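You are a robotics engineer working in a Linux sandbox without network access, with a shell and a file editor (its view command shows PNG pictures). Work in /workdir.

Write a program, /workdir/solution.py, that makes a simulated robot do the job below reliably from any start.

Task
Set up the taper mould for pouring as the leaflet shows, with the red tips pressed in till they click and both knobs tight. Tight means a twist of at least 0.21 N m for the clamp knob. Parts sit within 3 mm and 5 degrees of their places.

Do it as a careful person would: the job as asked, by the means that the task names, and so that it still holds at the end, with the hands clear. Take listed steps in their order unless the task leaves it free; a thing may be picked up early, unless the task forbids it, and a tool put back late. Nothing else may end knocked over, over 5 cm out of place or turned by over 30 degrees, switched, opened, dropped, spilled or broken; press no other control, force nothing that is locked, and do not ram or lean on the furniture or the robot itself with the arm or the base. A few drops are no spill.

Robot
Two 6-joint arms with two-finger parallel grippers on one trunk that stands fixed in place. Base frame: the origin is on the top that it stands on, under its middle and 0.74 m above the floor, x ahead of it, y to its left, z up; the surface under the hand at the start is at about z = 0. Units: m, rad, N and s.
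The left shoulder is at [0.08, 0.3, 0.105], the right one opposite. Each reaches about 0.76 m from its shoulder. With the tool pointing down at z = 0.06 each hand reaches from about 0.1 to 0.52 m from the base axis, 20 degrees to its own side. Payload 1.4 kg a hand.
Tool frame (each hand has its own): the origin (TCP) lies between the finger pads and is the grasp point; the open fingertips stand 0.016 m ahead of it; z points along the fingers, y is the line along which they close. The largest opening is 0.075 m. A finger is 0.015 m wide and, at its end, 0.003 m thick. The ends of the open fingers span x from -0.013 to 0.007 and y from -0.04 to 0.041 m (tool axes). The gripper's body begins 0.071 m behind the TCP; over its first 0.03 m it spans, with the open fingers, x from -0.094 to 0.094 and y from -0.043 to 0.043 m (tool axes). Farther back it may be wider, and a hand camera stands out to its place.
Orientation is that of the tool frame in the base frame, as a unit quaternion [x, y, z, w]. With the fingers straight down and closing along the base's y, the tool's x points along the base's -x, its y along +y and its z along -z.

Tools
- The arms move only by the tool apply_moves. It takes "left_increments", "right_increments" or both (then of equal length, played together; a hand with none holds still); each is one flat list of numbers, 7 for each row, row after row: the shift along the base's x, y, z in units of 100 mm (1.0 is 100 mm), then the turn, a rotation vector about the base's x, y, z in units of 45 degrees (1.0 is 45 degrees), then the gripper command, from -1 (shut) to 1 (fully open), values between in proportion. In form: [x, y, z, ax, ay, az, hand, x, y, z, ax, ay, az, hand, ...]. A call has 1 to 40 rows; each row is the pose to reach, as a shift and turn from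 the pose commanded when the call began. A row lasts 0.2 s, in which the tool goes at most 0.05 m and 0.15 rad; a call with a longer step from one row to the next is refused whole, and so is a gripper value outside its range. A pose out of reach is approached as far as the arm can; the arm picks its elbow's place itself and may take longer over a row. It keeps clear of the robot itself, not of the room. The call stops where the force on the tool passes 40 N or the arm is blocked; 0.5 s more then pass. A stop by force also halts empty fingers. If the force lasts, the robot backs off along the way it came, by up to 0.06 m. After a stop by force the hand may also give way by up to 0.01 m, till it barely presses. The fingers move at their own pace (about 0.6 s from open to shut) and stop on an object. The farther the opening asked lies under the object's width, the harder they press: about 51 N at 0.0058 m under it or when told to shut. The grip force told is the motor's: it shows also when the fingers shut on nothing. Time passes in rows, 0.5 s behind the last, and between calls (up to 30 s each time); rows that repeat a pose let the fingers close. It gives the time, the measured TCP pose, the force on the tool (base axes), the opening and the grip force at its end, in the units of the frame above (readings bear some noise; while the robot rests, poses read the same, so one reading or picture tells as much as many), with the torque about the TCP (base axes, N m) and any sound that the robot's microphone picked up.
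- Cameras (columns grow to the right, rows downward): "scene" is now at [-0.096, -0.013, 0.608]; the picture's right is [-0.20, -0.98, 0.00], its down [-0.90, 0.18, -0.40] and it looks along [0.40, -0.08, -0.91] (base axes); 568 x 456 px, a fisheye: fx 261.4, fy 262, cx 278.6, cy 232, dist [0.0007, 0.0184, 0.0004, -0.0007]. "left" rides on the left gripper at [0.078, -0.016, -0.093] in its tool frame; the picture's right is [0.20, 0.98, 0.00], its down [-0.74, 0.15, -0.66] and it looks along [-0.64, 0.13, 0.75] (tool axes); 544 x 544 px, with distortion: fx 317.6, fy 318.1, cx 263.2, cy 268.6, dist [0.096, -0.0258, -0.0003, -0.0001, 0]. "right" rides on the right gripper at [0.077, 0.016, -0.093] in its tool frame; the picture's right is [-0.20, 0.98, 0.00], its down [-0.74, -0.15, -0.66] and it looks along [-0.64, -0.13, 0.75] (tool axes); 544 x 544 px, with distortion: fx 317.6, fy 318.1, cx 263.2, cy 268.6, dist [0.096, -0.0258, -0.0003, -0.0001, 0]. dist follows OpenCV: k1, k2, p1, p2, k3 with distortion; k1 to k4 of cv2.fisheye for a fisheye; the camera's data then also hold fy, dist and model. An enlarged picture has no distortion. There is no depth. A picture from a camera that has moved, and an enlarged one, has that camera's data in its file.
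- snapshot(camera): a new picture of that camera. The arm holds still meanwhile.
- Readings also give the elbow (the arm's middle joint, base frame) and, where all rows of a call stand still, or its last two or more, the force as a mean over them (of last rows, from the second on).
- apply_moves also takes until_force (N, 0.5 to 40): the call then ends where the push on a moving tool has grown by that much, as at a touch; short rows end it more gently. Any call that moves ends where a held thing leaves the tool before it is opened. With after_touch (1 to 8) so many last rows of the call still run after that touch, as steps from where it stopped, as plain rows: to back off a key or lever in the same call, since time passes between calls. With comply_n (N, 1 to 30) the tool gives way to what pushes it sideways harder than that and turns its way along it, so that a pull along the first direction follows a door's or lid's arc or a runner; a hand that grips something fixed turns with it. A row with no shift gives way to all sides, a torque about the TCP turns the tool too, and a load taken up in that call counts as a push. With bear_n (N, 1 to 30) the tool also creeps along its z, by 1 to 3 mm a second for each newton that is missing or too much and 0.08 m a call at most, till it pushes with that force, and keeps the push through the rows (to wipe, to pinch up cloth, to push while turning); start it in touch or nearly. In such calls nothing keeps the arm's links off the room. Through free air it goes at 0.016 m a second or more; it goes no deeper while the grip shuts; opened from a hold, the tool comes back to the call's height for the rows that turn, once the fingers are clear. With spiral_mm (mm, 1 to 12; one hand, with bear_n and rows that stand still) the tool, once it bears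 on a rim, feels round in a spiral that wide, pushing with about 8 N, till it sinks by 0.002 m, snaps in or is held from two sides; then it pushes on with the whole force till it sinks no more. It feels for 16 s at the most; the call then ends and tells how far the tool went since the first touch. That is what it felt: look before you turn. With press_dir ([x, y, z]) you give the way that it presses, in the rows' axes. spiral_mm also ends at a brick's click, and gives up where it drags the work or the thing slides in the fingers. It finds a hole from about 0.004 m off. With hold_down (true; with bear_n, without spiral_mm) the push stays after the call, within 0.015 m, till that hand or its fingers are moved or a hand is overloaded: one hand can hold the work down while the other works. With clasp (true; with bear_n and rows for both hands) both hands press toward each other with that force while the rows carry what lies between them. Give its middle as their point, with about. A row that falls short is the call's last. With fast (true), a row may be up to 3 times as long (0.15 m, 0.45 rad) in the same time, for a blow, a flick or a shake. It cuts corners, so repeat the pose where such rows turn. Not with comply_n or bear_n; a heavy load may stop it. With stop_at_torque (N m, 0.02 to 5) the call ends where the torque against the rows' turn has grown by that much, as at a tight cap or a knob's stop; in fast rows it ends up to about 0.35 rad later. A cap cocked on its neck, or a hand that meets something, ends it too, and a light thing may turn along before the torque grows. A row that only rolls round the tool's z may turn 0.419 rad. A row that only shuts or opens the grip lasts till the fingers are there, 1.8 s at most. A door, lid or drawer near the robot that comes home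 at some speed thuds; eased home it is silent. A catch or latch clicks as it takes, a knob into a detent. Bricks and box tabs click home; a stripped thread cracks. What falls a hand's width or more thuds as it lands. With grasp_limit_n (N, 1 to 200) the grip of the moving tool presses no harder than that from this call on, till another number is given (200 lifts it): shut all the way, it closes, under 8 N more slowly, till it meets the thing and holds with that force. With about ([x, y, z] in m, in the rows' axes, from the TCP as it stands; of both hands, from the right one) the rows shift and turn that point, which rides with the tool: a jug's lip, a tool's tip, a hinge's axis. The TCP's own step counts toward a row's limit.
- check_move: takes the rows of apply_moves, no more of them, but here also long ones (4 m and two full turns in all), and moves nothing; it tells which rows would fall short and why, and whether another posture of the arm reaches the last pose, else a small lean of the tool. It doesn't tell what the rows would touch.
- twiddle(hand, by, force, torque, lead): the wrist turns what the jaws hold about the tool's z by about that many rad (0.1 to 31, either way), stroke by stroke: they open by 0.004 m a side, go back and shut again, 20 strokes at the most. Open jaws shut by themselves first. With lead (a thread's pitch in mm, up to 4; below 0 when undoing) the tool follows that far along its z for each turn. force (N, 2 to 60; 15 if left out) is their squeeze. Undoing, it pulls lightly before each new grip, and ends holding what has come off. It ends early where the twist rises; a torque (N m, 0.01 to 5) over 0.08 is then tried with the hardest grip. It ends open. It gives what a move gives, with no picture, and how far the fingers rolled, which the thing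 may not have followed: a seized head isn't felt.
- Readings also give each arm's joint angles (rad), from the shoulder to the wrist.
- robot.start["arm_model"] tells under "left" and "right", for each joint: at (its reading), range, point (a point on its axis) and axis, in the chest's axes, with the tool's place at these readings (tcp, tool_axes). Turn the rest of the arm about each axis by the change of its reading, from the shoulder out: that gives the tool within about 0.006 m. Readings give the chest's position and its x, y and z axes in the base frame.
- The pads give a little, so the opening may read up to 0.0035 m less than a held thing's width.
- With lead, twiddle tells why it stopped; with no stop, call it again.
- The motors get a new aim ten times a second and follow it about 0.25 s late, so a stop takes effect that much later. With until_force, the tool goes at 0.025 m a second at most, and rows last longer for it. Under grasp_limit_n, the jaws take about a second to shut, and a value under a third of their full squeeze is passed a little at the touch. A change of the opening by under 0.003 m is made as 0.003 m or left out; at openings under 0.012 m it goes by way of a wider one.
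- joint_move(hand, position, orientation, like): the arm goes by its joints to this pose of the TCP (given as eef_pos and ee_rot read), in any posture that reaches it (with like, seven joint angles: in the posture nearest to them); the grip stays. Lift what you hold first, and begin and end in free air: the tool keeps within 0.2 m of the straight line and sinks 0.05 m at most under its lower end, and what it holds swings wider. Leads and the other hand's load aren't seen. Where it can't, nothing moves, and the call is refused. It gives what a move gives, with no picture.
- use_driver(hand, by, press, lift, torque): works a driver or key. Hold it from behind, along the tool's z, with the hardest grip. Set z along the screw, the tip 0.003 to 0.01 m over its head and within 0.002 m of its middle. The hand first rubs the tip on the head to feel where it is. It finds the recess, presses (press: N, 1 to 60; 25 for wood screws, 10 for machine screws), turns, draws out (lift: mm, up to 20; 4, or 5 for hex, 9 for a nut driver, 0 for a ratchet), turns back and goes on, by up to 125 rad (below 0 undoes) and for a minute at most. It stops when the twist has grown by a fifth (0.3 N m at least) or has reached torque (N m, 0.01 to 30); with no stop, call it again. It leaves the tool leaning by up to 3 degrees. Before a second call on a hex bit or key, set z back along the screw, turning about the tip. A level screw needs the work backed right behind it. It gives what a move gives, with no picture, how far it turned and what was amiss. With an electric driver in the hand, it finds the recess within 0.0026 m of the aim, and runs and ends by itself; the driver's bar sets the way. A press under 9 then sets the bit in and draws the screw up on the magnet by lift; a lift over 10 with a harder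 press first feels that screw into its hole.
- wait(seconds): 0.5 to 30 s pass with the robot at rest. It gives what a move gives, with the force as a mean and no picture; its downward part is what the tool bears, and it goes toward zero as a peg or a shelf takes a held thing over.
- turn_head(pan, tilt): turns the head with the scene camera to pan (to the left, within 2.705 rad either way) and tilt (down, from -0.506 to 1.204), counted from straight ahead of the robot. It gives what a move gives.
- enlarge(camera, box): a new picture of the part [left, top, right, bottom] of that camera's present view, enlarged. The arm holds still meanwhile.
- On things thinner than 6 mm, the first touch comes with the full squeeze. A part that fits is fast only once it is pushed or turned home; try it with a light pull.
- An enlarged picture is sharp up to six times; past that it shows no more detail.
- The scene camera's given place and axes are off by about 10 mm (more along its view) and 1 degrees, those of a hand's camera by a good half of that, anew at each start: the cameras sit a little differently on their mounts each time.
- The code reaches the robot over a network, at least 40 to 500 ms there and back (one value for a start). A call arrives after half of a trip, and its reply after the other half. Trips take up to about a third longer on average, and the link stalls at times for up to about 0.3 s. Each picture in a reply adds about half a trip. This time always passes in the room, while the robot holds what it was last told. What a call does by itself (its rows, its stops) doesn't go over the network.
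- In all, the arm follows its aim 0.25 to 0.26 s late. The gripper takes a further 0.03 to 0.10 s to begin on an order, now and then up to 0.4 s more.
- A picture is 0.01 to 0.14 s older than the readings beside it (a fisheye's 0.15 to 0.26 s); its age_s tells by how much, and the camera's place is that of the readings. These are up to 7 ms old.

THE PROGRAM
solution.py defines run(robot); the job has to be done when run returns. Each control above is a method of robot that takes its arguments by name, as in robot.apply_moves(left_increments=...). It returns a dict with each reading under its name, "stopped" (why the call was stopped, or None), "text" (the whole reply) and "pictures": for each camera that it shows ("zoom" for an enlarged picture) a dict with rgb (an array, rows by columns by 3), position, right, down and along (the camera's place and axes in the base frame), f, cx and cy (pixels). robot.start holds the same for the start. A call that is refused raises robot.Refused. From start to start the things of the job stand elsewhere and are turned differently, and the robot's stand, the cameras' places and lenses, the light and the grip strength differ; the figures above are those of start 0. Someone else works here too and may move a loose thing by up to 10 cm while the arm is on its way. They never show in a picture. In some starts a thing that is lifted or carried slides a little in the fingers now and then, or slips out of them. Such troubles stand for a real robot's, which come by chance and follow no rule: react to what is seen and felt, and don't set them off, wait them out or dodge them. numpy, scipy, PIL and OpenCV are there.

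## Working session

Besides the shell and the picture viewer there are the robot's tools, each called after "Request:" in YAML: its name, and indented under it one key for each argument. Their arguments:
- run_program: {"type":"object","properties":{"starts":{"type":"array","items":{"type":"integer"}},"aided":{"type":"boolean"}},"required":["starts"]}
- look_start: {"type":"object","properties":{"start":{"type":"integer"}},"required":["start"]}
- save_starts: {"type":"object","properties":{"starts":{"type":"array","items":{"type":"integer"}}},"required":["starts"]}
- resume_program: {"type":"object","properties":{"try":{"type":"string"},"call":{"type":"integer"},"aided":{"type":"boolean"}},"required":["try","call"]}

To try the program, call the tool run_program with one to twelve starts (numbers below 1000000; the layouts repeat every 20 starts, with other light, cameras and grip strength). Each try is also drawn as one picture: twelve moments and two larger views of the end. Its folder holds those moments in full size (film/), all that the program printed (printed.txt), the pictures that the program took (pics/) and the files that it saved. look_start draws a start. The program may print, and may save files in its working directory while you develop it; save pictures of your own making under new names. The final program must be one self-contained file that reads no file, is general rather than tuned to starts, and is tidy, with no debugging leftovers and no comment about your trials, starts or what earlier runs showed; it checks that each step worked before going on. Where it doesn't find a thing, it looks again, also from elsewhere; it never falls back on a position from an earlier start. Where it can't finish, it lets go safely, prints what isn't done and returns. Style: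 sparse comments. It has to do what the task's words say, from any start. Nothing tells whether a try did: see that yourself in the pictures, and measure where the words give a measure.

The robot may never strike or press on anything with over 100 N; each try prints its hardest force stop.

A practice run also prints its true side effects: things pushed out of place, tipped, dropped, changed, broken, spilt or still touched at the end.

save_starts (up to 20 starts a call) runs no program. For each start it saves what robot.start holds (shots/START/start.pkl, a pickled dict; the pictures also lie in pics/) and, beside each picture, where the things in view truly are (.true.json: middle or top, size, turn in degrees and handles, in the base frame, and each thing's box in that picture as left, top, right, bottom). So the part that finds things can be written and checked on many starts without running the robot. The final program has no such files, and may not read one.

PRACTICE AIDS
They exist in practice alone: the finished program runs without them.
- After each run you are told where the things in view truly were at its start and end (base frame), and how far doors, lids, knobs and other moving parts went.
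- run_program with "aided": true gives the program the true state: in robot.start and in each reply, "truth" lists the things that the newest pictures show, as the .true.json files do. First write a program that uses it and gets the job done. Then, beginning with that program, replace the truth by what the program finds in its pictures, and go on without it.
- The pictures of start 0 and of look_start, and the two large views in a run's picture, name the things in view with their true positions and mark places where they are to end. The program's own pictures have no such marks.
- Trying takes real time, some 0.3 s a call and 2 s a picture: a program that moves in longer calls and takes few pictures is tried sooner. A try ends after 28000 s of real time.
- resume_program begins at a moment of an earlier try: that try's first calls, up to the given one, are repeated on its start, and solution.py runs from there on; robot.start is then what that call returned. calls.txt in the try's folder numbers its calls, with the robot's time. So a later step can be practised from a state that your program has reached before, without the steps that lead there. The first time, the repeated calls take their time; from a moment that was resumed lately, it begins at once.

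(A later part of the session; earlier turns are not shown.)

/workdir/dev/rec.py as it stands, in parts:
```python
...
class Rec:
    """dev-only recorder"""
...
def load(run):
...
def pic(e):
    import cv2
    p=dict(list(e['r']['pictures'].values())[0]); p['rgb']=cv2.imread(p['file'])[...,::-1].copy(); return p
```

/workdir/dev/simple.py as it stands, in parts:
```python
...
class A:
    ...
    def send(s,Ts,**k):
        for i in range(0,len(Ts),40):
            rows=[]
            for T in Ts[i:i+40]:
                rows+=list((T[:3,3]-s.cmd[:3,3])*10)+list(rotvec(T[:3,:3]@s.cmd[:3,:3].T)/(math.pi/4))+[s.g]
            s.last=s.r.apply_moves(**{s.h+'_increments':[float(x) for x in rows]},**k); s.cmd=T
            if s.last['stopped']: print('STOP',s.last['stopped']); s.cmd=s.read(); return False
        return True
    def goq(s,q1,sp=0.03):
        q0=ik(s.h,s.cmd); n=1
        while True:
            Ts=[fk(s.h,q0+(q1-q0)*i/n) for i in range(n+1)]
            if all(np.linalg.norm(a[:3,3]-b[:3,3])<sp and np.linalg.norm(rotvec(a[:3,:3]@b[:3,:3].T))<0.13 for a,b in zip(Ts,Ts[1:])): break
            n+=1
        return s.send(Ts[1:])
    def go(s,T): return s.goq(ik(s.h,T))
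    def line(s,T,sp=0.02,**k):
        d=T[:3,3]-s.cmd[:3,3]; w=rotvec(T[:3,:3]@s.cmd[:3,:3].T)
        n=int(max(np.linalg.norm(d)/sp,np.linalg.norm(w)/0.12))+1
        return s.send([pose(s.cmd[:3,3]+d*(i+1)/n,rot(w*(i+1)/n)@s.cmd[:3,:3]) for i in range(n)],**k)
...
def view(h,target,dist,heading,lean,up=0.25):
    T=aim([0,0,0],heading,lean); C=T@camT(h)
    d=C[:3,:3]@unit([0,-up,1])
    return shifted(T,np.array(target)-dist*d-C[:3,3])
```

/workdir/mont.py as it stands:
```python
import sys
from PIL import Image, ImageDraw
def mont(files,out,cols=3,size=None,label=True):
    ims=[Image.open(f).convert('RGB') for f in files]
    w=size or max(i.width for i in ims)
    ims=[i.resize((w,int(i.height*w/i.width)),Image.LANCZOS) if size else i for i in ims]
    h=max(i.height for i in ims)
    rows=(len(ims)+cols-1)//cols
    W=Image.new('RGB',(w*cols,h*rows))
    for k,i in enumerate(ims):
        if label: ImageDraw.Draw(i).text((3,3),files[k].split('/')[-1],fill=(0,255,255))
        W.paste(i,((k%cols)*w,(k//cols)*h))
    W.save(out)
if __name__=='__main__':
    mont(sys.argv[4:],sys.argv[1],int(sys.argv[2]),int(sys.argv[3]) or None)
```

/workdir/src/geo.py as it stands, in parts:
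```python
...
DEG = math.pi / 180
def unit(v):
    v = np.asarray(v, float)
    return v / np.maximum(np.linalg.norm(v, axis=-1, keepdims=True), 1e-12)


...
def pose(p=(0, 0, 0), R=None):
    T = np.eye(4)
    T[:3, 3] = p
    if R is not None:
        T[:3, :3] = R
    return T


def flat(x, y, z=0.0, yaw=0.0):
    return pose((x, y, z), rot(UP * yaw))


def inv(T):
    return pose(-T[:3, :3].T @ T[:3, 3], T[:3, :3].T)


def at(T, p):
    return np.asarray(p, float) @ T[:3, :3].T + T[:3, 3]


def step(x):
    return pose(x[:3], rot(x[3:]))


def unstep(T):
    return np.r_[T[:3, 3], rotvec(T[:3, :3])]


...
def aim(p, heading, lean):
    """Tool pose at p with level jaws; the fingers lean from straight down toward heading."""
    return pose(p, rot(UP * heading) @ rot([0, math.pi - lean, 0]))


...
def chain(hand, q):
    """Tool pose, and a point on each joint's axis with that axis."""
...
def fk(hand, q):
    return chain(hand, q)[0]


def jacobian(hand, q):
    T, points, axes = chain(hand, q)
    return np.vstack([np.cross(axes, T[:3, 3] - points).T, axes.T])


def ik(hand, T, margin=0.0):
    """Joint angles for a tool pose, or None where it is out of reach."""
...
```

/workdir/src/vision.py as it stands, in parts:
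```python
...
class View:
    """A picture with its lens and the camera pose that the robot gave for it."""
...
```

```bash
cd /workdir/dev; cat > m_kin.py <<'E'
from meas import *
import pickle
from scipy.optimize import least_squares
log=rec.load('005'); B=flat(0.318,0.047,0,-84*DEG)
out=pickle.load(open('base005.pkl','rb'))
def grav(h,q):
    T,P,A=chain(h,q)
    ms=[(1.4,(P[1]+P[2])/2,2),(1.0,(P[2]+P[3])/2,3),(0.47,P[3]*.3+P[4]*.7,4),(0.4,P[4]+0.01*T[:3,2],5),(0.7,at(T,[-0.04,0,-0.09]),6)]
    tau=np.zeros(6)
    for m,c,n in ms:
        for j in range(n): tau[j]+=A[j]@np.cross(c-P[j],[0,0,-9.81*m])
    return tau
for h in ('left','right'):
    es,Ms=out[h]; rows=[]
    for i,M in zip(es,Ms):
        r=log[i-1]['r']; q=np.array(r[h+'_joint angles'])[[0,1,3,4,5,6]]
        qp=np.array(log[i-3]['r'].get(h+'_joint angles',log[i-2]['r'].get(h+'_joint angles')))[[0,1,3,4,5,6]]
        v=View(rec.pic(log[i])); T=pose(r[h+'_eef_pos'],Rotation.from_quat(r[h+'_ee_rot']).as_matrix())
        qc=ik(h,np.array(log[i]['tag'][2]))
        rows.append((q,np.sign(q-qp),grav(h,q),v.given,B@inv(M),inv(T)@v.given,qc,np.array(r[h+'_ft_force'])))
    X=rows[0][5]
    print(h,'given cam in tool: spread',np.std([unstep(inv(X)@r[5]) for r in rows],0)*1000)
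    if h=='left':
      for r in rows[:8]: print('lag deg',(r[0]-r[6])/DEG,r[1],r[2].round(1))
    for use in ([0],[0,1],[0,1,2],[0,1,3],[0,1,2,3]):
        def res(x,raw=False):
            R=[]
            for q,sg,tau,G,C,X,qc,F in rows:
                q=ik(h,G@inv(rows[0][5]))
                dq=x[6:12]*(0 in use)+x[12:18]*tau*(1 in use)+x[18:24]*sg*(2 in use)+x[24:30]*np.tanh(tau/0.1)*(3 in use)
                d=unstep(inv(fk(h,q+dq)@rows[0][5]@step(x[:6]))@flat(x[30],x[31],0,x[32])@C); R.append(np.r_[d[:3]*1000,d[3:]/DEG*5])
            if raw: return np.array(R)
            return np.r_[np.ravel(R),x[:3]/0.01,x[3:6]/0.02,x[6:12]/0.05,x[12:30]/0.03,x[30:32]/0.001,x[32]/0.005]
        s=least_squares(res,np.zeros(33),loss='soft_l1'); x=s.x; R=res(x,True)
        print(use,'rms mm',R[:,:3].std(0),'deg',R[:,3:].std(0)/5)
        if len(use)!=3: print('  eye',x[:3]*1000,x[3:6]/DEG,'\n  off',x[6:12]/DEG,'\n  comp',x[12:18]/DEG,'\n  dir',x[18:24]/DEG,'\n  play',x[24:30]/DEG)
E
python3 m_kin.py
```

```text
left given cam in tool: spread [0.543 0.294 0.372 0.818 0.936 0.888]
lag deg [-0.128 -0.683 -0.29  -0.351  0.461  0.534] [ 1.  1.  1.  1. -1. -1.] [0.  6.3 5.3 0.5 0.1 0. ]
lag deg [ 0.037  0.108 -0.323  0.224  0.604 -0.366] [-1. -1.  1. -1. -1.  1.] [0.  2.8 5.5 0.7 0.1 0. ]
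lag deg [-0.335  0.289 -0.522 -0.167 -0.521 -0.8  ] [ 1. -1.  1.  1.  1.  1.] [0.  1.4 5.5 0.7 0.  0. ]
lag deg [-0.408 -0.698  1.115 -0.631 -0.468 -0.514] [ 1.  1. -1.  1.  1.  1.] [ 0.   5.6  5.2  0.3 -0.  -0. ]
lag deg [-0.08   0.477  0.668 -0.699 -0.744 -0.531] [-1. -1. -1.  1.  1.  1.] [ 0.   4.8  5.1  0.4 -0.1 -0. ]
lag deg [-0.24  -0.51  -0.197  0.075  0.477 -0.546] [ 1.  1.  1. -1. -1.  1.] [ 0.   5.3  5.1  0.2 -0.1 -0. ]
lag deg [-0.257  0.544 -0.529  0.421 -0.472  0.199] [ 1. -1.  1. -1.  1. -1.] [ 0.   4.6  5.2  0.4 -0.1 -0. ]
lag deg [ 0.063  0.63  -0.39   0.555  0.398  0.437] [-1. -1.  1. -1. -1. -1.] [ 0.   4.4  5.3  0.4 -0.1  0. ]
[0] rms mm [0.944 1.766 0.779] deg [0.208 0.151 0.208]
  eye [  5.331   1.558 -12.379] [0.036 0.626 0.296] 
  off [-0.795  0.133  1.143  0.288 -1.011  0.116] 
  comp [ 0.  0.  0.  0.  0. -0.] 
  dir [-0. -0.  0.  0.  0.  0.] 
  play [ 0. -0. -0.  0. -0. -0.]
[0, 1] rms mm [0.887 1.739 0.752] deg [0.191 0.152 0.205]
  eye [  5.586   1.813 -12.505] [0.059 0.668 0.303] 
  off [-0.768 -0.246  2.26  -0.038 -1.023  0.168] 
  comp [ 0.     0.06  -0.186  0.653 -0.293 -0.002] 
  dir [ 0. -0.  0. -0.  0.  0.] 
  play [ 0.  0.  0.  0. -0.  0.]
[0, 1, 2] rms mm [0.834 1.707 0.735] deg [0.187 0.119 0.178]
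[0, 1, 3] rms mm [0.888 1.736 0.747] deg [0.191 0.151 0.204]
[0, 1, 2, 3] rms mm [0.834 1.706 0.731] deg [0.187 0.118 0.177]
  eye [  5.466   1.832 -12.728] [0.083 0.677 0.307] 
  off [-0.731 -0.175  1.353 -0.201 -0.997  0.188] 
  comp [ 0.     0.061 -0.097  0.676 -0.314 -0.002] 
  dir [-0.121 -0.022 -0.029  0.034 -0.103 -0.067] 
  play [ 0.    -0.063  0.456  0.105 -0.077 -0.022]
right given cam in tool: spread [0.343 0.237 0.209 0.862 1.483 0.723]
[0] rms mm [0.863 0.671 0.503] deg [0.122 0.15  0.081]
  eye [-0.801 -1.142  9.028] [-0.088 -0.066  0.314] 
  off [-0.498 -0.554  0.893  0.684  0.383  1.779] 
  comp [ 0.  0. -0.  0.  0. -0.] 
  dir [ 0.  0.  0.  0. -0.  0.] 
  play [ 0.  0.  0. -0. -0.  0.]
[0, 1] rms mm [0.791 0.612 0.462] deg [0.086 0.145 0.072]
  eye [-0.606 -1.38   9.293] [-0.317 -0.05   0.338] 
  off [-0.558 -0.951  0.74   0.76   0.412  1.892] 
  comp [-0.     0.065  0.037  0.257  1.233 -0.008] 
  dir [-0. -0.  0.  0.  0. -0.] 
  play [ 0. -0. -0. -0. -0.  0.]
[0, 1, 2] rms mm [0.77  0.568 0.415] deg [0.078 0.092 0.065]
[0, 1, 3] rms mm [0.794 0.611 0.458] deg [0.089 0.145 0.07 ]
[0, 1, 2, 3] rms mm [0.774 0.567 0.417] deg [0.081 0.09  0.064]
  eye [-0.52  -1.596  9.108] [-0.399 -0.061  0.332] 
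  off [-0.553 -0.739  0.572  0.637  0.411  1.955] 
  comp [ 0.     0.086  0.02   0.242  0.812 -0.001] 
  dir [-0.124 -0.06  -0.023 -0.038 -0.046 -0.042] 
  play [-0.    -0.26   0.203  0.198  0.13  -0.011]
```

```bash
cd /workdir; cat > solution.py <<'E'
import sys; sys.path.insert(0,'/workdir/dev')
from simple import *
def run(robot):
    robot=Rec(robot)
    L,R=A(robot,'left'),A(robot,'right')
    p=R.cmd[:3,3]
    R.line(aim(p+[0.0,0,0.03],0,0.15)); R.line(aim(p+[0.0,0,0.16],0,0.7))
    R.go(aim([0.30,-0.02,0.20],1.2,0.5))
    q0=ik('right',R.cmd)
    def S(qs,tag):
        robot.tag=(tag,np.array(qs[-1]).tolist()); R.send([fk('right',q) for q in qs])
    for i in range(3): S([q0],'still')
    sg=np.array([1,1,-1,1,1,1])
    for k in list(range(1,20))+list(range(20,-10,-1))+list(range(-10,10)):
        S([q0+sg*k*0.1*DEG],'stair')
    rng=np.random.default_rng(0)
    for amp,n in ((1.5,8),(1.5,16),(1.0,8)):
        for i in range(8):
            q=q0+rng.normal(0,1.0*DEG,6)
            S([q+sg*(-1)**k*amp*DEG*(1-k/n) for k in range(n+1)],f'shake{amp}_{n}')
    for sp in (0.1,0.25,0.6):
        for i in range(6):
            q=q0+rng.normal(0,1.0*DEG,6)
            S([q-sg*2*DEG]*2,'back')
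            n=int(2/sp)
            S([q-sg*2*DEG*(1-k/n) for k in range(1,n+1)],f'ramp{sp}')
E

```

```text
(no output)
```

Request:
run_program:
  starts: [14]

```text
start 14: the program ran to its end; ended at 195 s after 135 calls; force stops 0; side effects: none; picture: runs/007_start14/film.png
truly, at the start (base frame, m): mould base middle [0.318, 0.047, 0.068], turned -84.0 degrees; mould tube middle [0.392, 0.48, 0.06], turned -90.0 degrees; wick pin middle [0.362, -0.198, 0.085], turned -88.0 degrees; mould tube middle [0.392, 0.432, 0.06], turned -90.0 degrees; wick pin middle [0.363, -0.243, 0.085], turned -88.0 degrees; mould tube middle [0.392, 0.384, 0.06], turned -90.0 degrees; wick pin middle [0.364, -0.288, 0.085], turned -88.0 degrees; mould tube middle [0.392, 0.336, 0.06], turned -90.0 degrees; wick pin middle [0.366, -0.332, 0.085], turned -88.0 degrees; mould tube middle [0.391, 0.288, 0.06], turned -90.0 degrees; wick pin middle [0.367, -0.377, 0.085], turned -88.0 degrees; tube brace middle [0.483, -0.175, 0.017], turned -94.0 degrees; pouring trough middle [0.491, 0.226, 0.014], turned -89.0 degrees; wick bridge middle [0.408, 0.052, 0.006], turned -90.0 degrees; mould tip middle [0.293, 0.309, 0.012], turned 172.0 degrees; mould tip middle [0.201, 0.367, 0.012], turned 1.0 degrees
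truly, at the end (base frame, m): mould base middle [0.318, 0.047, 0.068], turned -84.0 degrees; mould tube middle [0.392, 0.48, 0.06], turned -90.0 degrees; wick pin middle [0.362, -0.198, 0.085], turned -88.0 degrees; mould tube middle [0.392, 0.432, 0.06], turned -90.0 degrees; wick pin middle [0.363, -0.243, 0.085], turned -88.0 degrees; mould tube middle [0.392, 0.384, 0.06], turned -90.0 degrees; wick pin middle [0.364, -0.288, 0.085], turned -88.0 degrees; mould tube middle [0.392, 0.336, 0.06], turned -90.0 degrees; wick pin middle [0.366, -0.332, 0.085], turned -88.0 degrees; mould tube middle [0.391, 0.288, 0.06], turned -90.0 degrees; wick pin middle [0.367, -0.377, 0.085], turned -88.0 degrees; tube brace middle [0.483, -0.175, 0.017], turned -94.0 degrees; pouring trough middle [0.491, 0.226, 0.014], turned -89.0 degrees; wick bridge middle [0.408, 0.052, 0.006], turned -90.0 degrees; mould tip middle [0.293, 0.309, 0.012], turned 172.0 degrees; mould tip middle [0.201, 0.367, 0.012], turned 1.0 degrees
```

```bash
cd /workdir/dev; cat > a7.py <<'E'
from meas import *
log=rec.load('007'); h='right'
last=None
for e in log:
    if not e['tag']: continue
    r=e['r']; q=np.array(r[h+'_joint angles'])[[0,1,3,4,5,6]]; qc=np.array(e['tag'][1])
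    if last is None: q0=qc
    t=e['tag'][0]
    if t!=last: print(t)
    last=t
    T=pose(r[h+'_eef_pos'],Rotation.from_quat(r[h+'_ee_rot']).as_matrix())
    if t=='back': last=None if 0 else log[log.index(e)+1]['tag'][0]; continue
    tau=jacobian(h,q).T@np.r_[r[h+'_ft_force'],r[h+'_moment']]
    if t in('stair','still'): print('%5.1f'%((qc-q0)[0]/DEG),((q-q0)/DEG).round(2),((T[:3,3]-fk(h,q)[:3,3])*1000).round(1),tau.round(1)) if e['n']%1==0 else 0
    else: print('   ',((q-qc)/DEG).round(2),((T[:3,3]-fk(h,qc)[:3,3])*1000).round(1))
E
python3 a7.py | grep -v back
```

```text
still
  0.0 [-0.22 -0.56 -0.29  0.04  0.2   0.59] [ 0.3 -0.6  0.2] [-0.3 -0.5 -0.4 -0.   0.1  0. ]
  0.0 [-0.22 -0.56 -0.29  0.04  0.2   0.59] [ 0.3 -0.6  0.1] [-0.3 -0.5 -0.5 -0.1  0.1 -0. ]
  0.0 [-0.22 -0.56 -0.29  0.04  0.2   0.59] [ 0.2 -0.6  0.1] [-0.2 -0.4 -0.5 -0.2  0.1 -0. ]
stair
  0.1 [-0.22 -0.56 -0.29  0.04  0.2   0.59] [ 0.2 -0.5  0. ] [-0.3 -0.6 -0.4  0.   0.1  0. ]
  0.2 [-0.22 -0.56 -0.29  0.04  0.32  0.59] [-0.3 -0.2  0.1] [-0.2 -0.2 -0.2 -0.1  0.1  0. ]
  0.3 [-0.22 -0.56 -0.23  0.04  0.32  0.59] [-0.3  0.   0.1] [-0.3 -0.4 -0.4 -0.1  0.2 -0. ]
  0.4 [ 0.29  0.02 -0.29  0.27  0.43  0.65] [ 0.4 -0.  -0. ] [-0.1  0.5  0.7  0.4  0.1 -0. ]
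  0.5 [ 0.29  0.02 -0.29  0.27  0.43  0.65] [0.3 0.1 0.1] [ 0.   0.4  0.4  0.1  0.  -0. ]
  0.6 [ 0.29  0.02 -0.29  0.27  0.43  0.65] [ 0.2  0.1 -0. ] [-0.1  0.3  0.4  0.2  0.1 -0. ]
  0.7 [ 0.35  0.13 -0.29  0.39  0.32  0.65] [-0.2 -0.2  0.2] [-0.1  0.7  1.6  1.1  0.1  0. ]
  0.8 [ 0.46  0.13 -0.29  0.44  0.43  0.65] [-0.  -0.1  0.2] [ 0.   0.1  0.8  0.7  0.1 -0. ]
  0.9 [ 0.58  0.13 -0.29  0.44  0.43  0.65] [ 0.1 -0.   0.3] [-0.   0.3  0.7  0.4 -0.  -0. ]
  1.0 [ 0.75  0.93 -1.03  1.07  0.61  0.65] [ 0.1 -0.2 -0. ] [-0.5 -0.5 -0.8 -0.4  0.2 -0.1]
  1.1 [ 0.87  0.93 -1.03  1.07  0.49  0.65] [ 0.3 -0.1 -0. ] [-0.1 -0.1 -0.2 -0.1  0.1 -0. ]
  1.2 [ 0.98  0.93 -1.03  1.07  0.84  0.99] [ 0.3 -0.  -0.1] [ 0.1  0.2 -0.  -0.2 -0.1 -0. ]
  1.3 [ 1.09  0.93 -1.09  1.07  0.84  0.99] [ 0.3 -0.  -0.4] [-0.3 -0.1  0.   0.1  0.1 -0.1]
  1.4 [ 1.09  0.93 -1.09  1.07  0.84  0.99] [ 0.2  0.1 -0.4] [ 0.1 -0.1  0.3  0.4 -0.   0. ]
  1.5 [ 1.09  0.93 -1.09  1.07  0.84  0.99] [ 0.2  0.1 -0.4] [-0.2 -0.   0.2  0.2  0.1 -0.1]
  1.6 [ 1.15  0.93 -1.09  1.07  0.89  1.16] [-0.   0.2 -0.2] [-0.1 -0.1  0.   0.1  0.  -0. ]
  1.7 [ 1.55  1.16 -1.2   1.47  1.52  1.39] [0.1 0.2 0.3] [-0.1  0.4  0.8  0.5  0.   0. ]
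  1.8 [ 1.55  1.16 -1.2   1.47  1.52  1.39] [0.1 0.2 0.3] [-0.1  0.3  0.7  0.6  0.1  0. ]
  1.9 [ 1.67  1.22 -1.32  1.47  1.64  1.45] [ 0.  -0.1 -0.1] [-0.1  0.1  0.6  0.5  0.1 -0. ]
  2.0 [ 1.55  1.62 -1.72  1.88  1.41  1.45] [-0.1  0.1 -0.4] [-0.1  0.8  1.6  1.   0.1  0.1]
  1.9 [ 1.67  1.74 -1.72  1.88  1.52  1.45] [ 0.  -0.   0.1] [-0.   0.3  0.7  0.5  0.   0. ]
  1.8 [ 1.67  1.74 -1.72  1.88  1.52  1.45] [ 0.1 -0.   0.1] [-0.2  0.6  0.9  0.5  0.1 -0. ]
  1.7 [ 1.55  1.74 -1.72  1.88  1.52  1.45] [-0.2  0.3  0.2] [ 0.   0.3  0.6  0.4 -0.   0. ]
  1.6 [ 1.55  1.74 -1.78  1.88  1.52  1.45] [-0.3  0.2 -0. ] [-0.  -0.   0.5  0.5  0.   0. ]
  1.5 [ 1.38  1.74 -1.72  1.76  1.41  1.45] [-0.2 -0.1  0.2] [-0.3 -0.2 -0.2 -0.1  0.1 -0. ]
  1.4 [ 1.38  1.74 -1.72  1.76  1.41  1.45] [-0.2 -0.1  0.2] [-0.1 -0.  -0.2 -0.2  0.  -0. ]
  1.3 [ 1.38  1.74 -1.72  1.76  1.41  1.45] [-0.2 -0.1  0.2] [ 0.2  0.1  0.1 -0.  -0.1  0.1]
  1.2 [ 1.38  1.74 -1.72  1.76  1.41  1.45] [ 0.1 -0.3  0.2] [-0.   0.   0.1  0.1 -0.   0. ]
  1.1 [ 1.38  1.74 -1.72  1.76  1.41  1.45] [ 0.1 -0.3  0.2] [ 0.2 -0.   0.1  0.1 -0.1  0.1]
  1.0 [ 1.27  1.56 -1.32  1.07  1.24  1.16] [ 0.2 -0.2  0.2] [-0.1  0.1  0.2  0.1  0.1 -0. ]
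  0.9 [ 1.09  1.56 -1.32  1.07  1.24  1.16] [-0.2 -0.2  0.2] [-0.  -0.1 -0.6 -0.5  0.  -0. ]
  0.8 [ 1.09  1.56 -1.32  1.07  1.24  1.16] [-0.2 -0.3  0.2] [-0.   0.1 -0.4 -0.4  0.  -0. ]
  0.7 [ 0.98  1.56 -1.32  1.19  1.12  1.05] [0.2 0.1 0.4] [-0.2 -0.  -0.1 -0.1  0.1 -0. ]
  0.6 [ 0.69  1.45 -1.32  0.96  0.61  0.99] [-0.2 -0.2 -0.4] [ 0.1 -0.2 -0.6 -0.4 -0.   0. ]
  0.5 [ 0.58  1.45 -1.32  1.07  0.61  0.76] [ 0.1  0.  -0.3] [ 0.2 -0.3 -0.9 -0.7 -0.1 -0. ]
  0.4 [ 0.58  1.45 -1.32  1.07  0.61  0.76] [ 0.1  0.  -0.3] [-0.2 -0.4 -0.9 -0.6  0.1  0. ]
  0.3 [ 0.35  0.93 -0.69  0.67  0.43  0.59] [-0.1  0.4 -0.1] [-0.1 -0.5 -1.1 -0.7  0.   0. ]
  0.2 [ 0.35  0.93 -0.69  0.67  0.43  0.59] [-0.1  0.3 -0.2] [-0.1 -0.2 -0.9 -0.7  0.  -0. ]
  0.1 [ 0.35  0.93 -0.69  0.67  0.43  0.59] [-0.1  0.3 -0.2] [ 0.3 -0.5 -1.1 -0.7 -0.2  0. ]
  0.0 [ 0.29  0.93 -0.69  0.67  0.32  0.48] [ 0.3 -0.  -0.2] [ 0.3 -0.1 -0.5 -0.4 -0.1  0.1]
 -0.1 [ 0.29  0.65 -0.4   0.39  0.2   0.25] [ 0.1 -0.2 -0. ] [ 0.3  0.2  0.1 -0.  -0.1  0.1]
 -0.2 [ 0.18  0.65 -0.4   0.39  0.2   0.25] [-0.1 -0.   0.1] [ 0.1 -0.2 -0.4 -0.3 -0.   0. ]
 -0.3 [-0.05  0.42 -0.11 -0.01  0.2   0.19] [-0.2  0.4  0.2] [ 0.3 -0.6 -1.4 -0.9 -0.1  0. ]
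 -0.4 [-0.05  0.42 -0.11 -0.01  0.2   0.19] [-0.2  0.4  0.1] [ 0.2 -0.3 -0.8 -0.6 -0.1 -0. ]
 -0.5 [-0.05  0.42 -0.11 -0.01  0.2   0.19] [-0.2  0.4  0.1] [ 0.2 -0.4 -0.7 -0.4 -0.1  0. ]
 -0.6 [-0.22 -0.04  0.4  -0.3  -0.08 -0.21] [ 0.  -0.2  0.2] [ 0.5  0.  -0.2 -0.2 -0.2  0.1]
 -0.7 [-0.34 -0.04  0.4  -0.3  -0.08 -0.33] [ 0.  -0.2  0.4] [-0.1  0.1  0.1  0.1  0.   0. ]
 -0.8 [-0.34 -0.04  0.4  -0.3  -0.08 -0.33] [ 0.  -0.2  0.4] [ 0.1 -0.4 -0.4 -0.1 -0.   0. ]
 -0.9 [-0.51 -0.15  0.4  -0.53 -0.25 -0.55] [ 0.2  0.2 -0.3] [ 0.1 -0.3 -1.1 -0.8 -0.   0. ]
 -1.0 [-0.51 -0.15  0.4  -0.53 -0.2  -0.55] [ 0.   0.2 -0.3] [ 0.2 -0.1 -0.3 -0.3 -0.1  0.1]
 -0.9 [-0.51 -0.15  0.4  -0.53 -0.25 -0.55] [ 0.2  0.1 -0.4] [ 0.1 -0.3 -0.9 -0.7 -0.1  0. ]
 -0.8 [-0.45 -0.27  0.52 -0.53 -0.2  -0.44] [0.3 0.2 0.1] [-0.1 -0.4 -1.2 -0.9  0.  -0. ]
 -0.7 [-0.45 -0.15  0.52 -0.65 -0.2  -0.44] [-0.1 -0.3  0.1] [ 0.4  0.3 -0.  -0.3 -0.2 -0. ]
 -0.6 [-0.45 -0.27  0.52 -0.65 -0.2  -0.44] [ 0.1 -0.1 -0.5] [-0.3 -0.3 -0.6 -0.4  0.1 -0. ]
 -0.5 [-0.45 -0.27  0.52 -0.65 -0.2  -0.44] [ 0.1 -0.1 -0.5] [ 0.3 -0.1 -0.4 -0.4 -0.1  0. ]
 -0.4 [-0.34 -0.27  0.57 -0.65 -0.2  -0.44] [ 0.  0. -0.] [-0.2 -0.1 -0.2 -0.1  0.1 -0. ]
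 -0.3 [-0.45 -0.27  0.57 -0.65 -0.2  -0.44] [-0.4  0.5 -0. ] [ 0.2 -0.3 -0.7 -0.5 -0.1 -0. ]
 -0.2 [-0.22 -0.15  0.52 -0.42 -0.2  -0.44] [-0.1 -0.1  0.2] [ 0.1 -0.2  0.2  0.3 -0.  -0. ]
 -0.1 [-0.22 -0.15  0.52 -0.42 -0.2  -0.44] [-0.3  0.1  0.2] [-0.4  0.3  0.6  0.4  0.2 -0. ]
  0.0 [-0.22 -0.15  0.52 -0.42 -0.2  -0.44] [-0.3  0.1  0.3] [-0.1 -0.   0.   0.   0.1 -0. ]
  0.1 [-0.22 -0.15  0.52 -0.24 -0.2  -0.15] [-0.1 -0.1  0.3] [-0.1  0.3  0.8  0.6  0.1 -0.1]
  0.2 [-0.11 -0.15  0.4  -0.24 -0.2  -0.15] [-0.  -0.6  0. ] [-0.1  0.2  0.5  0.3  0.1 -0. ]
  0.3 [-0.11 -0.15  0.4  -0.24 -0.2  -0.15] [-0.  -0.6  0.1] [-0.3  0.5  0.6  0.2  0.1 -0. ]
  0.4 [ 0.18 -0.04  0.29 -0.01  0.03 -0.15] [ 0.3 -0.2  0.1] [ 0.2  0.2  0.9  0.7 -0.1  0.1]
  0.5 [ 0.18 -0.04  0.29 -0.01  0.03 -0.15] [ 0.3 -0.2  0.1] [-0.3  0.1  0.6  0.5  0.2 -0. ]
  0.6 [ 0.29  0.25 -0.23  0.39  0.03  0.25] [ 0.3 -0.3 -0.4] [-0.2  0.1  0.6  0.4  0.1 -0. ]
  0.7 [ 0.29  0.25 -0.23  0.39  0.03  0.19] [ 0.2 -0.1 -0.3] [-0.3  0.4  0.7  0.4  0.1 -0. ]
  0.8 [ 0.29  0.25 -0.23  0.39  0.03  0.25] [ 0.3 -0.2 -0.3] [-0.   0.5  1.   0.6  0.1 -0. ]
  0.9 [ 0.46  0.36 -0.23  0.39  0.15  0.36] [ 0.  -0.   0.4] [-0.3  0.4  1.1  0.7  0.1  0. ]
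shake1.5_8
    [-0.06  0.09  0.16  0.05 -0.06 -0.11] [ 0.2 -0.9 -1.2]
    [-0.04  0.22  0.02  0.05 -0.15  0.15] [ 0.3  0.1 -1.1]
    [-0.02  0.58 -0.07  0.09 -0.05 -0.12] [ 0.5  0.5 -3.1]
    [ 0.17 -0.22  0.24 -0.12  0.18 -0.1 ] [-0.7 -0.5 -0.3]
    [-0.04  0.27 -0.17  0.1  -0.02  0.03] [ 0.3  0.2 -1.4]
    [-0.02  0.17  0.04  0.02 -0.01  0.01] [ 0.2  0.1 -0.6]
    [-0.09  0.15 -0.1  -0.25 -0.14  0.05] [ 0.9  0.9 -0.5]
    [-0.19 -0.02  0.14  0.07 -0.16 -0.11] [-0.1 -1.  -0.7]
shake1.5_16
    [-0.02  0.13  0.16 -0.01 -0.08  0.11] [-0.3  0.  -1.4]
    [-0.14 -0.03  0.26 -0.02 -0.22  0.05] [-0.6 -0.6 -1.2]
    [-0.07 -0.07  0.04  0.08 -0.01 -0.07] [-0.3 -0.4 -0. ]
    [ 0.08  0.01  0.05 -0.05  0.1   0.19] [-0.3 -0.3 -0.8]
    [-0.02  0.18  0.07 -0.01 -0.11  0.06] [ 0.1  0.  -1. ]
    [-0.1   0.02  0.21 -0.01  0.01  0.08] [-0.5 -1.  -1.1]
    [ 0.14  0.13 -0.01  0.07 -0.01 -0.01] [-0.6  0.1 -0.9]
    [-0.05  0.28 -0.08  0.09  0.07  0.13] [ 0.2 -0.3 -1.1]
shake1.0_8
    [ 0.13  0.2   0.42 -0.05  0.1   0.06] [-0.6 -0.5 -3.5]
    [-0.06  0.23  0.04  0.06  0.06  0.14] [ 0.2 -0.2 -1.3]
    [ 0.02  0.03 -0.11  0.16 -0.01 -0.01] [-0.1 -0.2  0.2]
    [-0.    0.2   0.07  0.12 -0.01 -0.  ] [-0.4 -0.2 -1.7]
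    [-0.04 -0.02  0.04  0.09  0.05  0.22] [-0.4  0.  -0.1]
    [ 0.11  0.27  0.17  0.1   0.16 -0.08] [-0.1 -0.5 -3.1]
    [-0.07 -0.16 -0.1   0.15 -0.17 -0.1 ] [0.  0.  1.4]
    [ 0.02  0.11 -0.17  0.02 -0.05  0.09] [0.4 0.4 0.1]
    [-0.26 -0.43  0.3  -0.19 -0.37 -0.43] [ 0.2 -1.1  1.1]
    [-0.34 -0.47  0.45 -0.31 -0.47 -0.33] [ 0.1 -1.   1.1]
    [-0.35 -0.68  0.78 -0.65 -0.59 -0.43] [ 0.4 -0.8  0.7]
    [-0.32 -0.15  0.07  0.03 -0.34 -0.33] [ 0.8 -1.2  0.8]
    [-0.27 -0.67  0.54 -0.35 -0.43 -0.52] [ 0.1 -1.3  1.3]
    [-0.44 -0.29  0.27 -0.18 -0.67 -0.49] [ 0.7 -1.2  0.6]
    [-0.42 -0.43  0.59 -0.33 -0.62 -0.33] [ 0.4 -1.2  0.2]
    [-0.15 -0.57  0.57 -0.34 -0.26 -0.34] [-0.  -1.   0.5]
    [-0.34 -0.22  0.28 -0.17 -0.52 -0.54] [ 0.5 -0.9 -0.3]
    [-0.44 -0.57  0.95 -0.6  -0.77 -0.37] [ 0.  -1.3 -0.7]
    [-0.34 -0.48  0.52 -0.44 -0.58 -0.73] [-0.  -0.8  0.4]
    [-0.47 -0.34  0.39 -0.31 -0.69 -0.49] [ 0.6 -0.9  0.7]
    [-0.45 -0.68  0.75 -0.79 -0.69 -0.43] [ 0.9 -0.7  1.3]
    [-0.38 -0.66  0.67 -0.57 -0.68 -0.46] [ 0.2 -0.9  0.5]
    [-0.38 -0.64  0.7  -0.55 -0.71 -0.6 ] [-0.1 -1.3  1.3]
    [-0.4  -0.86  1.08 -0.88 -0.7  -0.5 ] [ 0.2 -1.5  0.6]
    [-0.2  -0.5   0.75 -0.44 -0.47 -0.41] [-0.2 -1.1 -0.4]
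    [-0.13 -0.19  0.04 -0.11 -0.28 -0.17] [ 0.5 -0.4  1.2]
```

```bash
cd /workdir
cat > solution.py <<'E'
import sys; sys.path.insert(0,'/workdir/dev')
from simple import *
def run(robot):
    robot=Rec(robot)
    L,R=A(robot,'left'),A(robot,'right')
    for a in (L,R):
        p=a.cmd[:3,3]
        a.line(aim(p+[0.0,0,0.03],0,0.15)); a.line(aim(p+[0.0,0,0.16],0,0.7))
    park=np.array([-0.3,-0.3,1.6,1.0,1.57,0])
    L.goq(park); R.goq(park)
    X=np.array([0.30,-0.12,0.36])
    T=view('left',X,0.40,-1.45,1.3,0.35); print(T[:3,3],ik('left',T))
    L.go(T); robot.tag=('left',L.q().tolist())
    rng=np.random.default_rng(0); qs=[]
    while len(qs)<400:
        Rm=Rotation.random(random_state=rng).as_matrix(); T=pose(X-Rm@[-0.02,0,-0.06],Rm); q=ik('right',T,0.04)
        if q is not None: qs.append((q,Rm.T@[0,1,0]))
    sel=[]
    for d in [(1,0,0),(-1,0,0),(0,1,0),(0,-1,0),(0,0,1),(1,1,0),(1,-1,0),(-1,1,0),(-1,-1,0),(1,0,1),(-1,0,1),(0,1,1),(0,-1,1),(1,1,1),(-1,1,1),(1,-1,1),(-1,-1,1)]:
        sel.append(max(qs,key=lambda a:a[1]@unit(d))[0])
    sel.sort(key=lambda q:q[5])
    for q in sel:
        R.goq(q)
        for g in (1,-1):
            R.g=g; R.send([R.cmd]); robot.tag=('grip',g,R.q().tolist(),L.q().tolist())
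            robot.enlarge(camera='left',box=[130,20,400,290]); robot.tag=''
        R.g=1
    R.goq(park); L.goq(park)
    for g in (1,0.3,-0.2,-0.65,-1):
        for a in (L,R):
            a.g=g; a.send([a.cmd]); robot.tag=('self',a.h,a.last[a.h+'_finger_gap']); robot.snapshot(camera=a.h); robot.tag=''
E

```

```text
(no output)
```

Request:
run_program:
  starts: [14]

```text
start 14: the program crashed; ended at 9 s after 6 calls; force stops 0; side effects: none; picture: runs/008_start14/film.png
truly, at the start (base frame, m): mould base middle [0.318, 0.047, 0.068], turned -84.0 degrees; mould tube middle [0.392, 0.48, 0.06], turned -90.0 degrees; wick pin middle [0.362, -0.198, 0.085], turned -88.0 degrees; mould tube middle [0.392, 0.432, 0.06], turned -90.0 degrees; wick pin middle [0.363, -0.243, 0.085], turned -88.0 degrees; mould tube middle [0.392, 0.384, 0.06], turned -90.0 degrees; wick pin middle [0.364, -0.288, 0.085], turned -88.0 degrees; mould tube middle [0.392, 0.336, 0.06], turned -90.0 degrees; wick pin middle [0.366, -0.332, 0.085], turned -88.0 degrees; mould tube middle [0.391, 0.288, 0.06], turned -90.0 degrees; wick pin middle [0.367, -0.377, 0.085], turned -88.0 degrees; tube brace middle [0.483, -0.175, 0.017], turned -94.0 degrees; pouring trough middle [0.491, 0.226, 0.014], turned -89.0 degrees; wick bridge middle [0.408, 0.052, 0.006], turned -90.0 degrees; mould tip middle [0.293, 0.309, 0.012], turned 172.0 degrees; mould tip middle [0.201, 0.367, 0.012], turned 1.0 degrees
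truly, at the end (base frame, m): mould base middle [0.318, 0.047, 0.068], turned -84.0 degrees; mould tube middle [0.392, 0.48, 0.06], turned -90.0 degrees; wick pin middle [0.362, -0.198, 0.085], turned -88.0 degrees; mould tube middle [0.392, 0.432, 0.06], turned -90.0 degrees; wick pin middle [0.363, -0.243, 0.085], turned -88.0 degrees; mould tube middle [0.392, 0.384, 0.06], turned -90.0 degrees; wick pin middle [0.364, -0.288, 0.085], turned -88.0 degrees; mould tube middle [0.392, 0.336, 0.06], turned -90.0 degrees; wick pin middle [0.366, -0.332, 0.085], turned -88.0 degrees; mould tube middle [0.391, 0.288, 0.06], turned -90.0 degrees; wick pin middle [0.367, -0.377, 0.085], turned -88.0 degrees; tube brace middle [0.483, -0.175, 0.017], turned -94.0 degrees; pouring trough middle [0.491, 0.226, 0.014], turned -89.0 degrees; wick bridge middle [0.408, 0.052, 0.006], turned -90.0 degrees; mould tip middle [0.293, 0.309, 0.012], turned 172.0 degrees; mould tip middle [0.328, 0.504, 0.012], turned -122.0 degrees
[0.25166706 0.16208036 0.36958661] None
Traceback (most recent call last):
  File "solution.py", line 13, in run
    L.go(T); robot.tag=('left',L.q().tolist())
    ~~~~^^^
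  File "/workdir/dev/simple.py", line 24, in go
    def go(s,T): return s.goq(ik(s.h,T))
                        ~~~~~^^^^^^^^^^^
  File "/workdir/dev/simple.py", line 20, in goq
    Ts=[fk(s.h,q0+(q1-q0)*i/n) for i in range(n+1)]
                   ~~^~~
TypeError: unsupported operand type(s) for -: 'NoneType' and 'float'
```

```bash
cd /workdir; python3 mont.py pics/m.png 4 420 $(ls runs/008*/pics/*zoom.png | sed -n '1p;2p;5p;7p;9p;11p;13p;15p;17p;18p;21p;23p;25p;29p;31p;33p')
```

```text
ls: cannot access 'runs/008*/pics/*zoom.png': No such file or directory
Traceback (most recent call last):
  File "/workdir/mont.py", line 15, in <module>
    mont(sys.argv[4:],sys.argv[1],int(sys.argv[2]),int(sys.argv[3]) or None)
    ~~~~^^^^^^^^^^^^^^^^^^^^^^^^^^^^^^^^^^^^^^^^^^^^^^^^^^^^^^^^^^^^^^^^^^^^
  File "/workdir/mont.py", line 7, in mont
    h=max(i.height for i in ims)
ValueError: max() iterable argument is empty
```

View /workdir/pics/m.png

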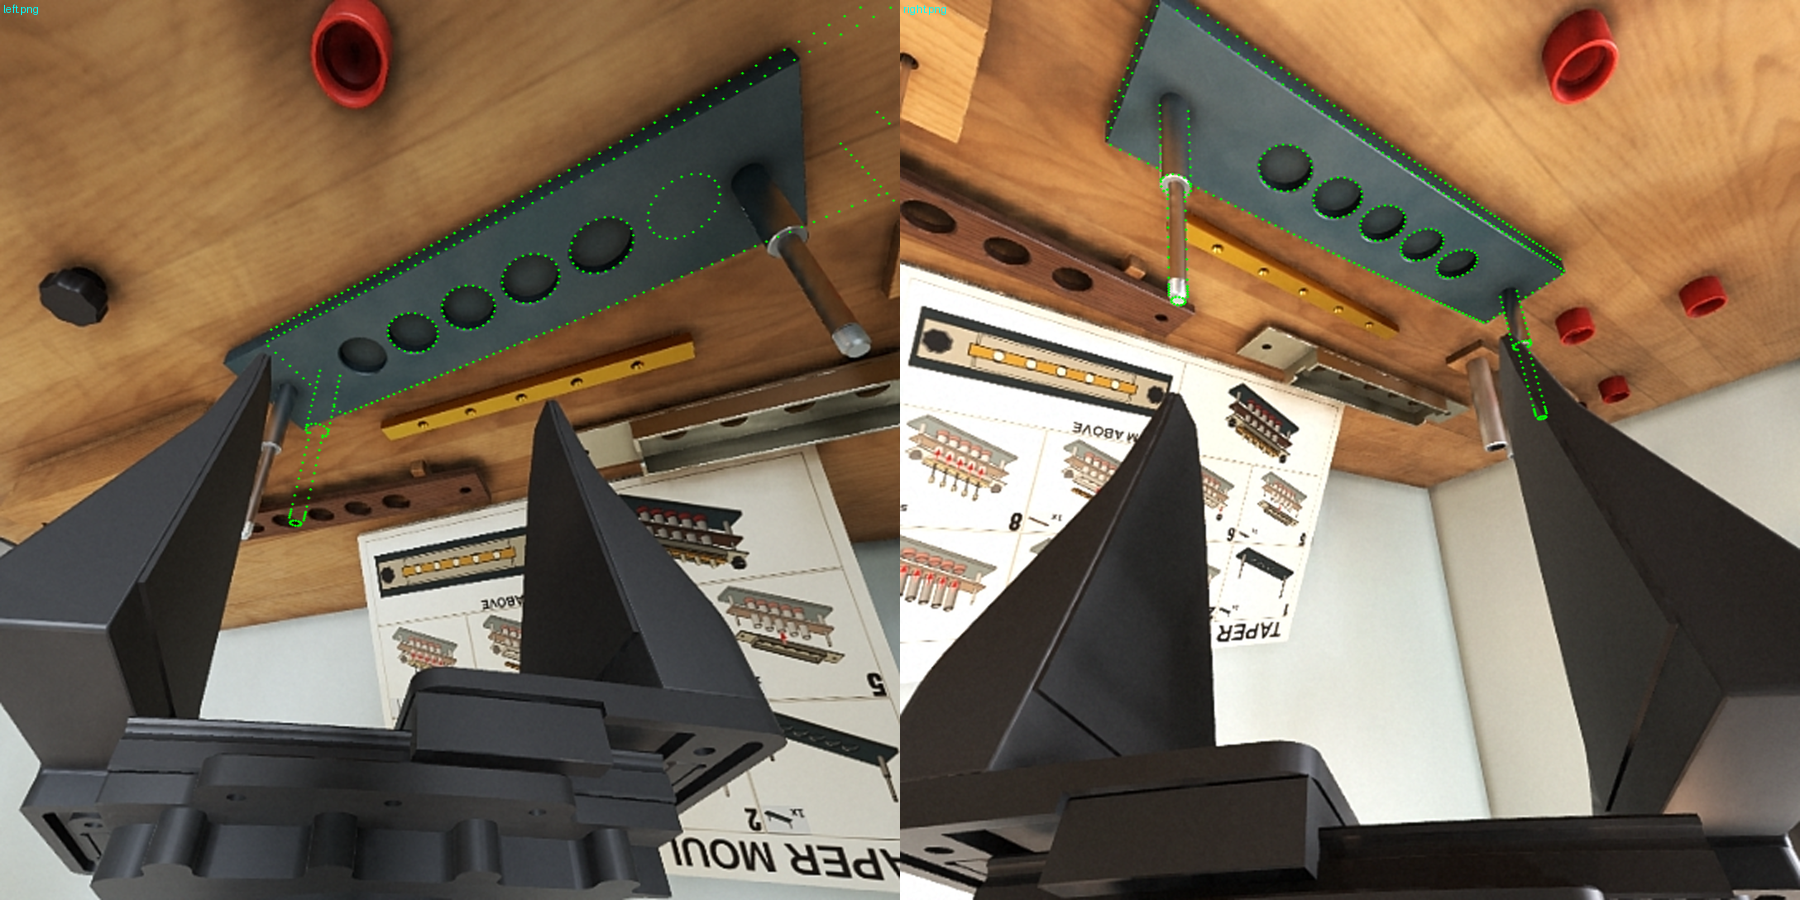

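```bash
cd /workdir; python3 - <<'E'
import sys; sys.path.insert(0,'/workdir/dev')
from simple import *
X=np.array([0.30,-0.16,0.36])
for ln in (0.9,1.1,1.3):
  for hd in (-1.7,-1.45,-1.2):
    for d in (0.36,0.42):
        T=view('left',X,d,hd,ln,0.35); q=ik('left',T,0.04)
        if q is not None: print(ln,hd,d,T[:3,3].round(3),q.round(2))
E
sed -i "s/X=np.array(\[0.30,-0.12,0.36\])/X=np.array([0.30,-0.16,0.36])/; s/T=view('left',X,0.40,-1.45,1.3,0.35)/T=view('left',X,0.36,-1.45,0.9,0.35)/" solution.py
```

```text
1.1 -1.2 0.36 [0.203 0.058 0.422] [ 0.9  -0.26  1.07  1.24  1.3  -0.14]
1.1 -1.2 0.42 [0.178 0.112 0.428] [ 0.77 -0.37  1.05  1.4   1.19 -0.21]
1.3 -1.45 0.36 [0.259 0.083 0.374] [ 0.37 -0.37  1.56  0.92  0.55 -0.47]
1.3 -1.45 0.42 [0.248 0.142 0.368] [ 0.06 -0.33  1.45  1.44  0.33 -0.96]
1.3 -1.2 0.36 [0.201 0.065 0.374] [ 0.84 -0.62  1.74  0.75  1.22 -0.1 ]
1.3 -1.2 0.42 [0.175 0.119 0.368] [ 0.61 -0.78  1.77  0.91  1.   -0.18]
```

```bash
cd /workdir; sed -i "s/T=view('left',X,0.36,-1.45,0.9,0.35)/T=view('left',X,0.42,-1.2,1.1,0.35)/; s/box=\[130,20,400,290\]/box=[150,45,375,270]/" solution.py
```

```text
(no output)
```

Request:
run_program:
  starts: [14]

```text
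start 14: the program ran to its end; ended at 114 s after 114 calls; force stops 0; side effects: none; picture: runs/009_start14/film.png
truly, at the start (base frame, m): mould base middle [0.318, 0.047, 0.068], turned -84.0 degrees; mould tube middle [0.392, 0.48, 0.06], turned -90.0 degrees; wick pin middle [0.362, -0.198, 0.085], turned -88.0 degrees; mould tube middle [0.392, 0.432, 0.06], turned -90.0 degrees; wick pin middle [0.363, -0.243, 0.085], turned -88.0 degrees; mould tube middle [0.392, 0.384, 0.06], turned -90.0 degrees; wick pin middle [0.364, -0.288, 0.085], turned -88.0 degrees; mould tube middle [0.392, 0.336, 0.06], turned -90.0 degrees; wick pin middle [0.366, -0.332, 0.085], turned -88.0 degrees; mould tube middle [0.391, 0.288, 0.06], turned -90.0 degrees; wick pin middle [0.367, -0.377, 0.085], turned -88.0 degrees; tube brace middle [0.483, -0.175, 0.017], turned -94.0 degrees; pouring trough middle [0.491, 0.226, 0.014], turned -89.0 degrees; wick bridge middle [0.408, 0.052, 0.006], turned -90.0 degrees; mould tip middle [0.293, 0.309, 0.012], turned 172.0 degrees; mould tip middle [0.201, 0.367, 0.012], turned 1.0 degrees
truly, at the end (base frame, m): mould base middle [0.318, 0.047, 0.068], turned -84.0 degrees; mould tube middle [0.392, 0.48, 0.06], turned -90.0 degrees; wick pin middle [0.362, -0.198, 0.085], turned -88.0 degrees; mould tube middle [0.392, 0.432, 0.06], turned -90.0 degrees; wick pin middle [0.363, -0.243, 0.085], turned -88.0 degrees; mould tube middle [0.392, 0.384, 0.06], turned -90.0 degrees; wick pin middle [0.364, -0.288, 0.085], turned -88.0 degrees; mould tube middle [0.392, 0.336, 0.06], turned -90.0 degrees; wick pin middle [0.366, -0.332, 0.085], turned -88.0 degrees; mould tube middle [0.391, 0.288,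 0.06], turned -90.0 degrees; wick pin middle [0.367, -0.377, 0.085], turned -88.0 degrees; tube brace middle [0.483, -0.175, 0.017], turned -94.0 degrees; pouring trough middle [0.491, 0.226, 0.014], turned -89.0 degrees; wick bridge middle [0.408, 0.052, 0.006], turned -90.0 degrees; mould tip middle [0.293, 0.309, 0.012], turned 172.0 degrees; mould tip middle [0.328, 0.504, 0.012], turned -122.0 degrees
[0.1775471  0.11222309 0.42813907] [ 0.76507645 -0.36715074  1.05315468  1.39620598  1.18585769 -0.20769882]
```

```bash
cd /workdir; python3 mont.py pics/m.png 4 380 $(ls runs/009*/pics/*zoom.png | sed -n '1p;2p;5p;7p;9p;11p;13p;15p;17p;18p;21p;23p;25p;29p;31p;33p')
```

```text
(no output)
```

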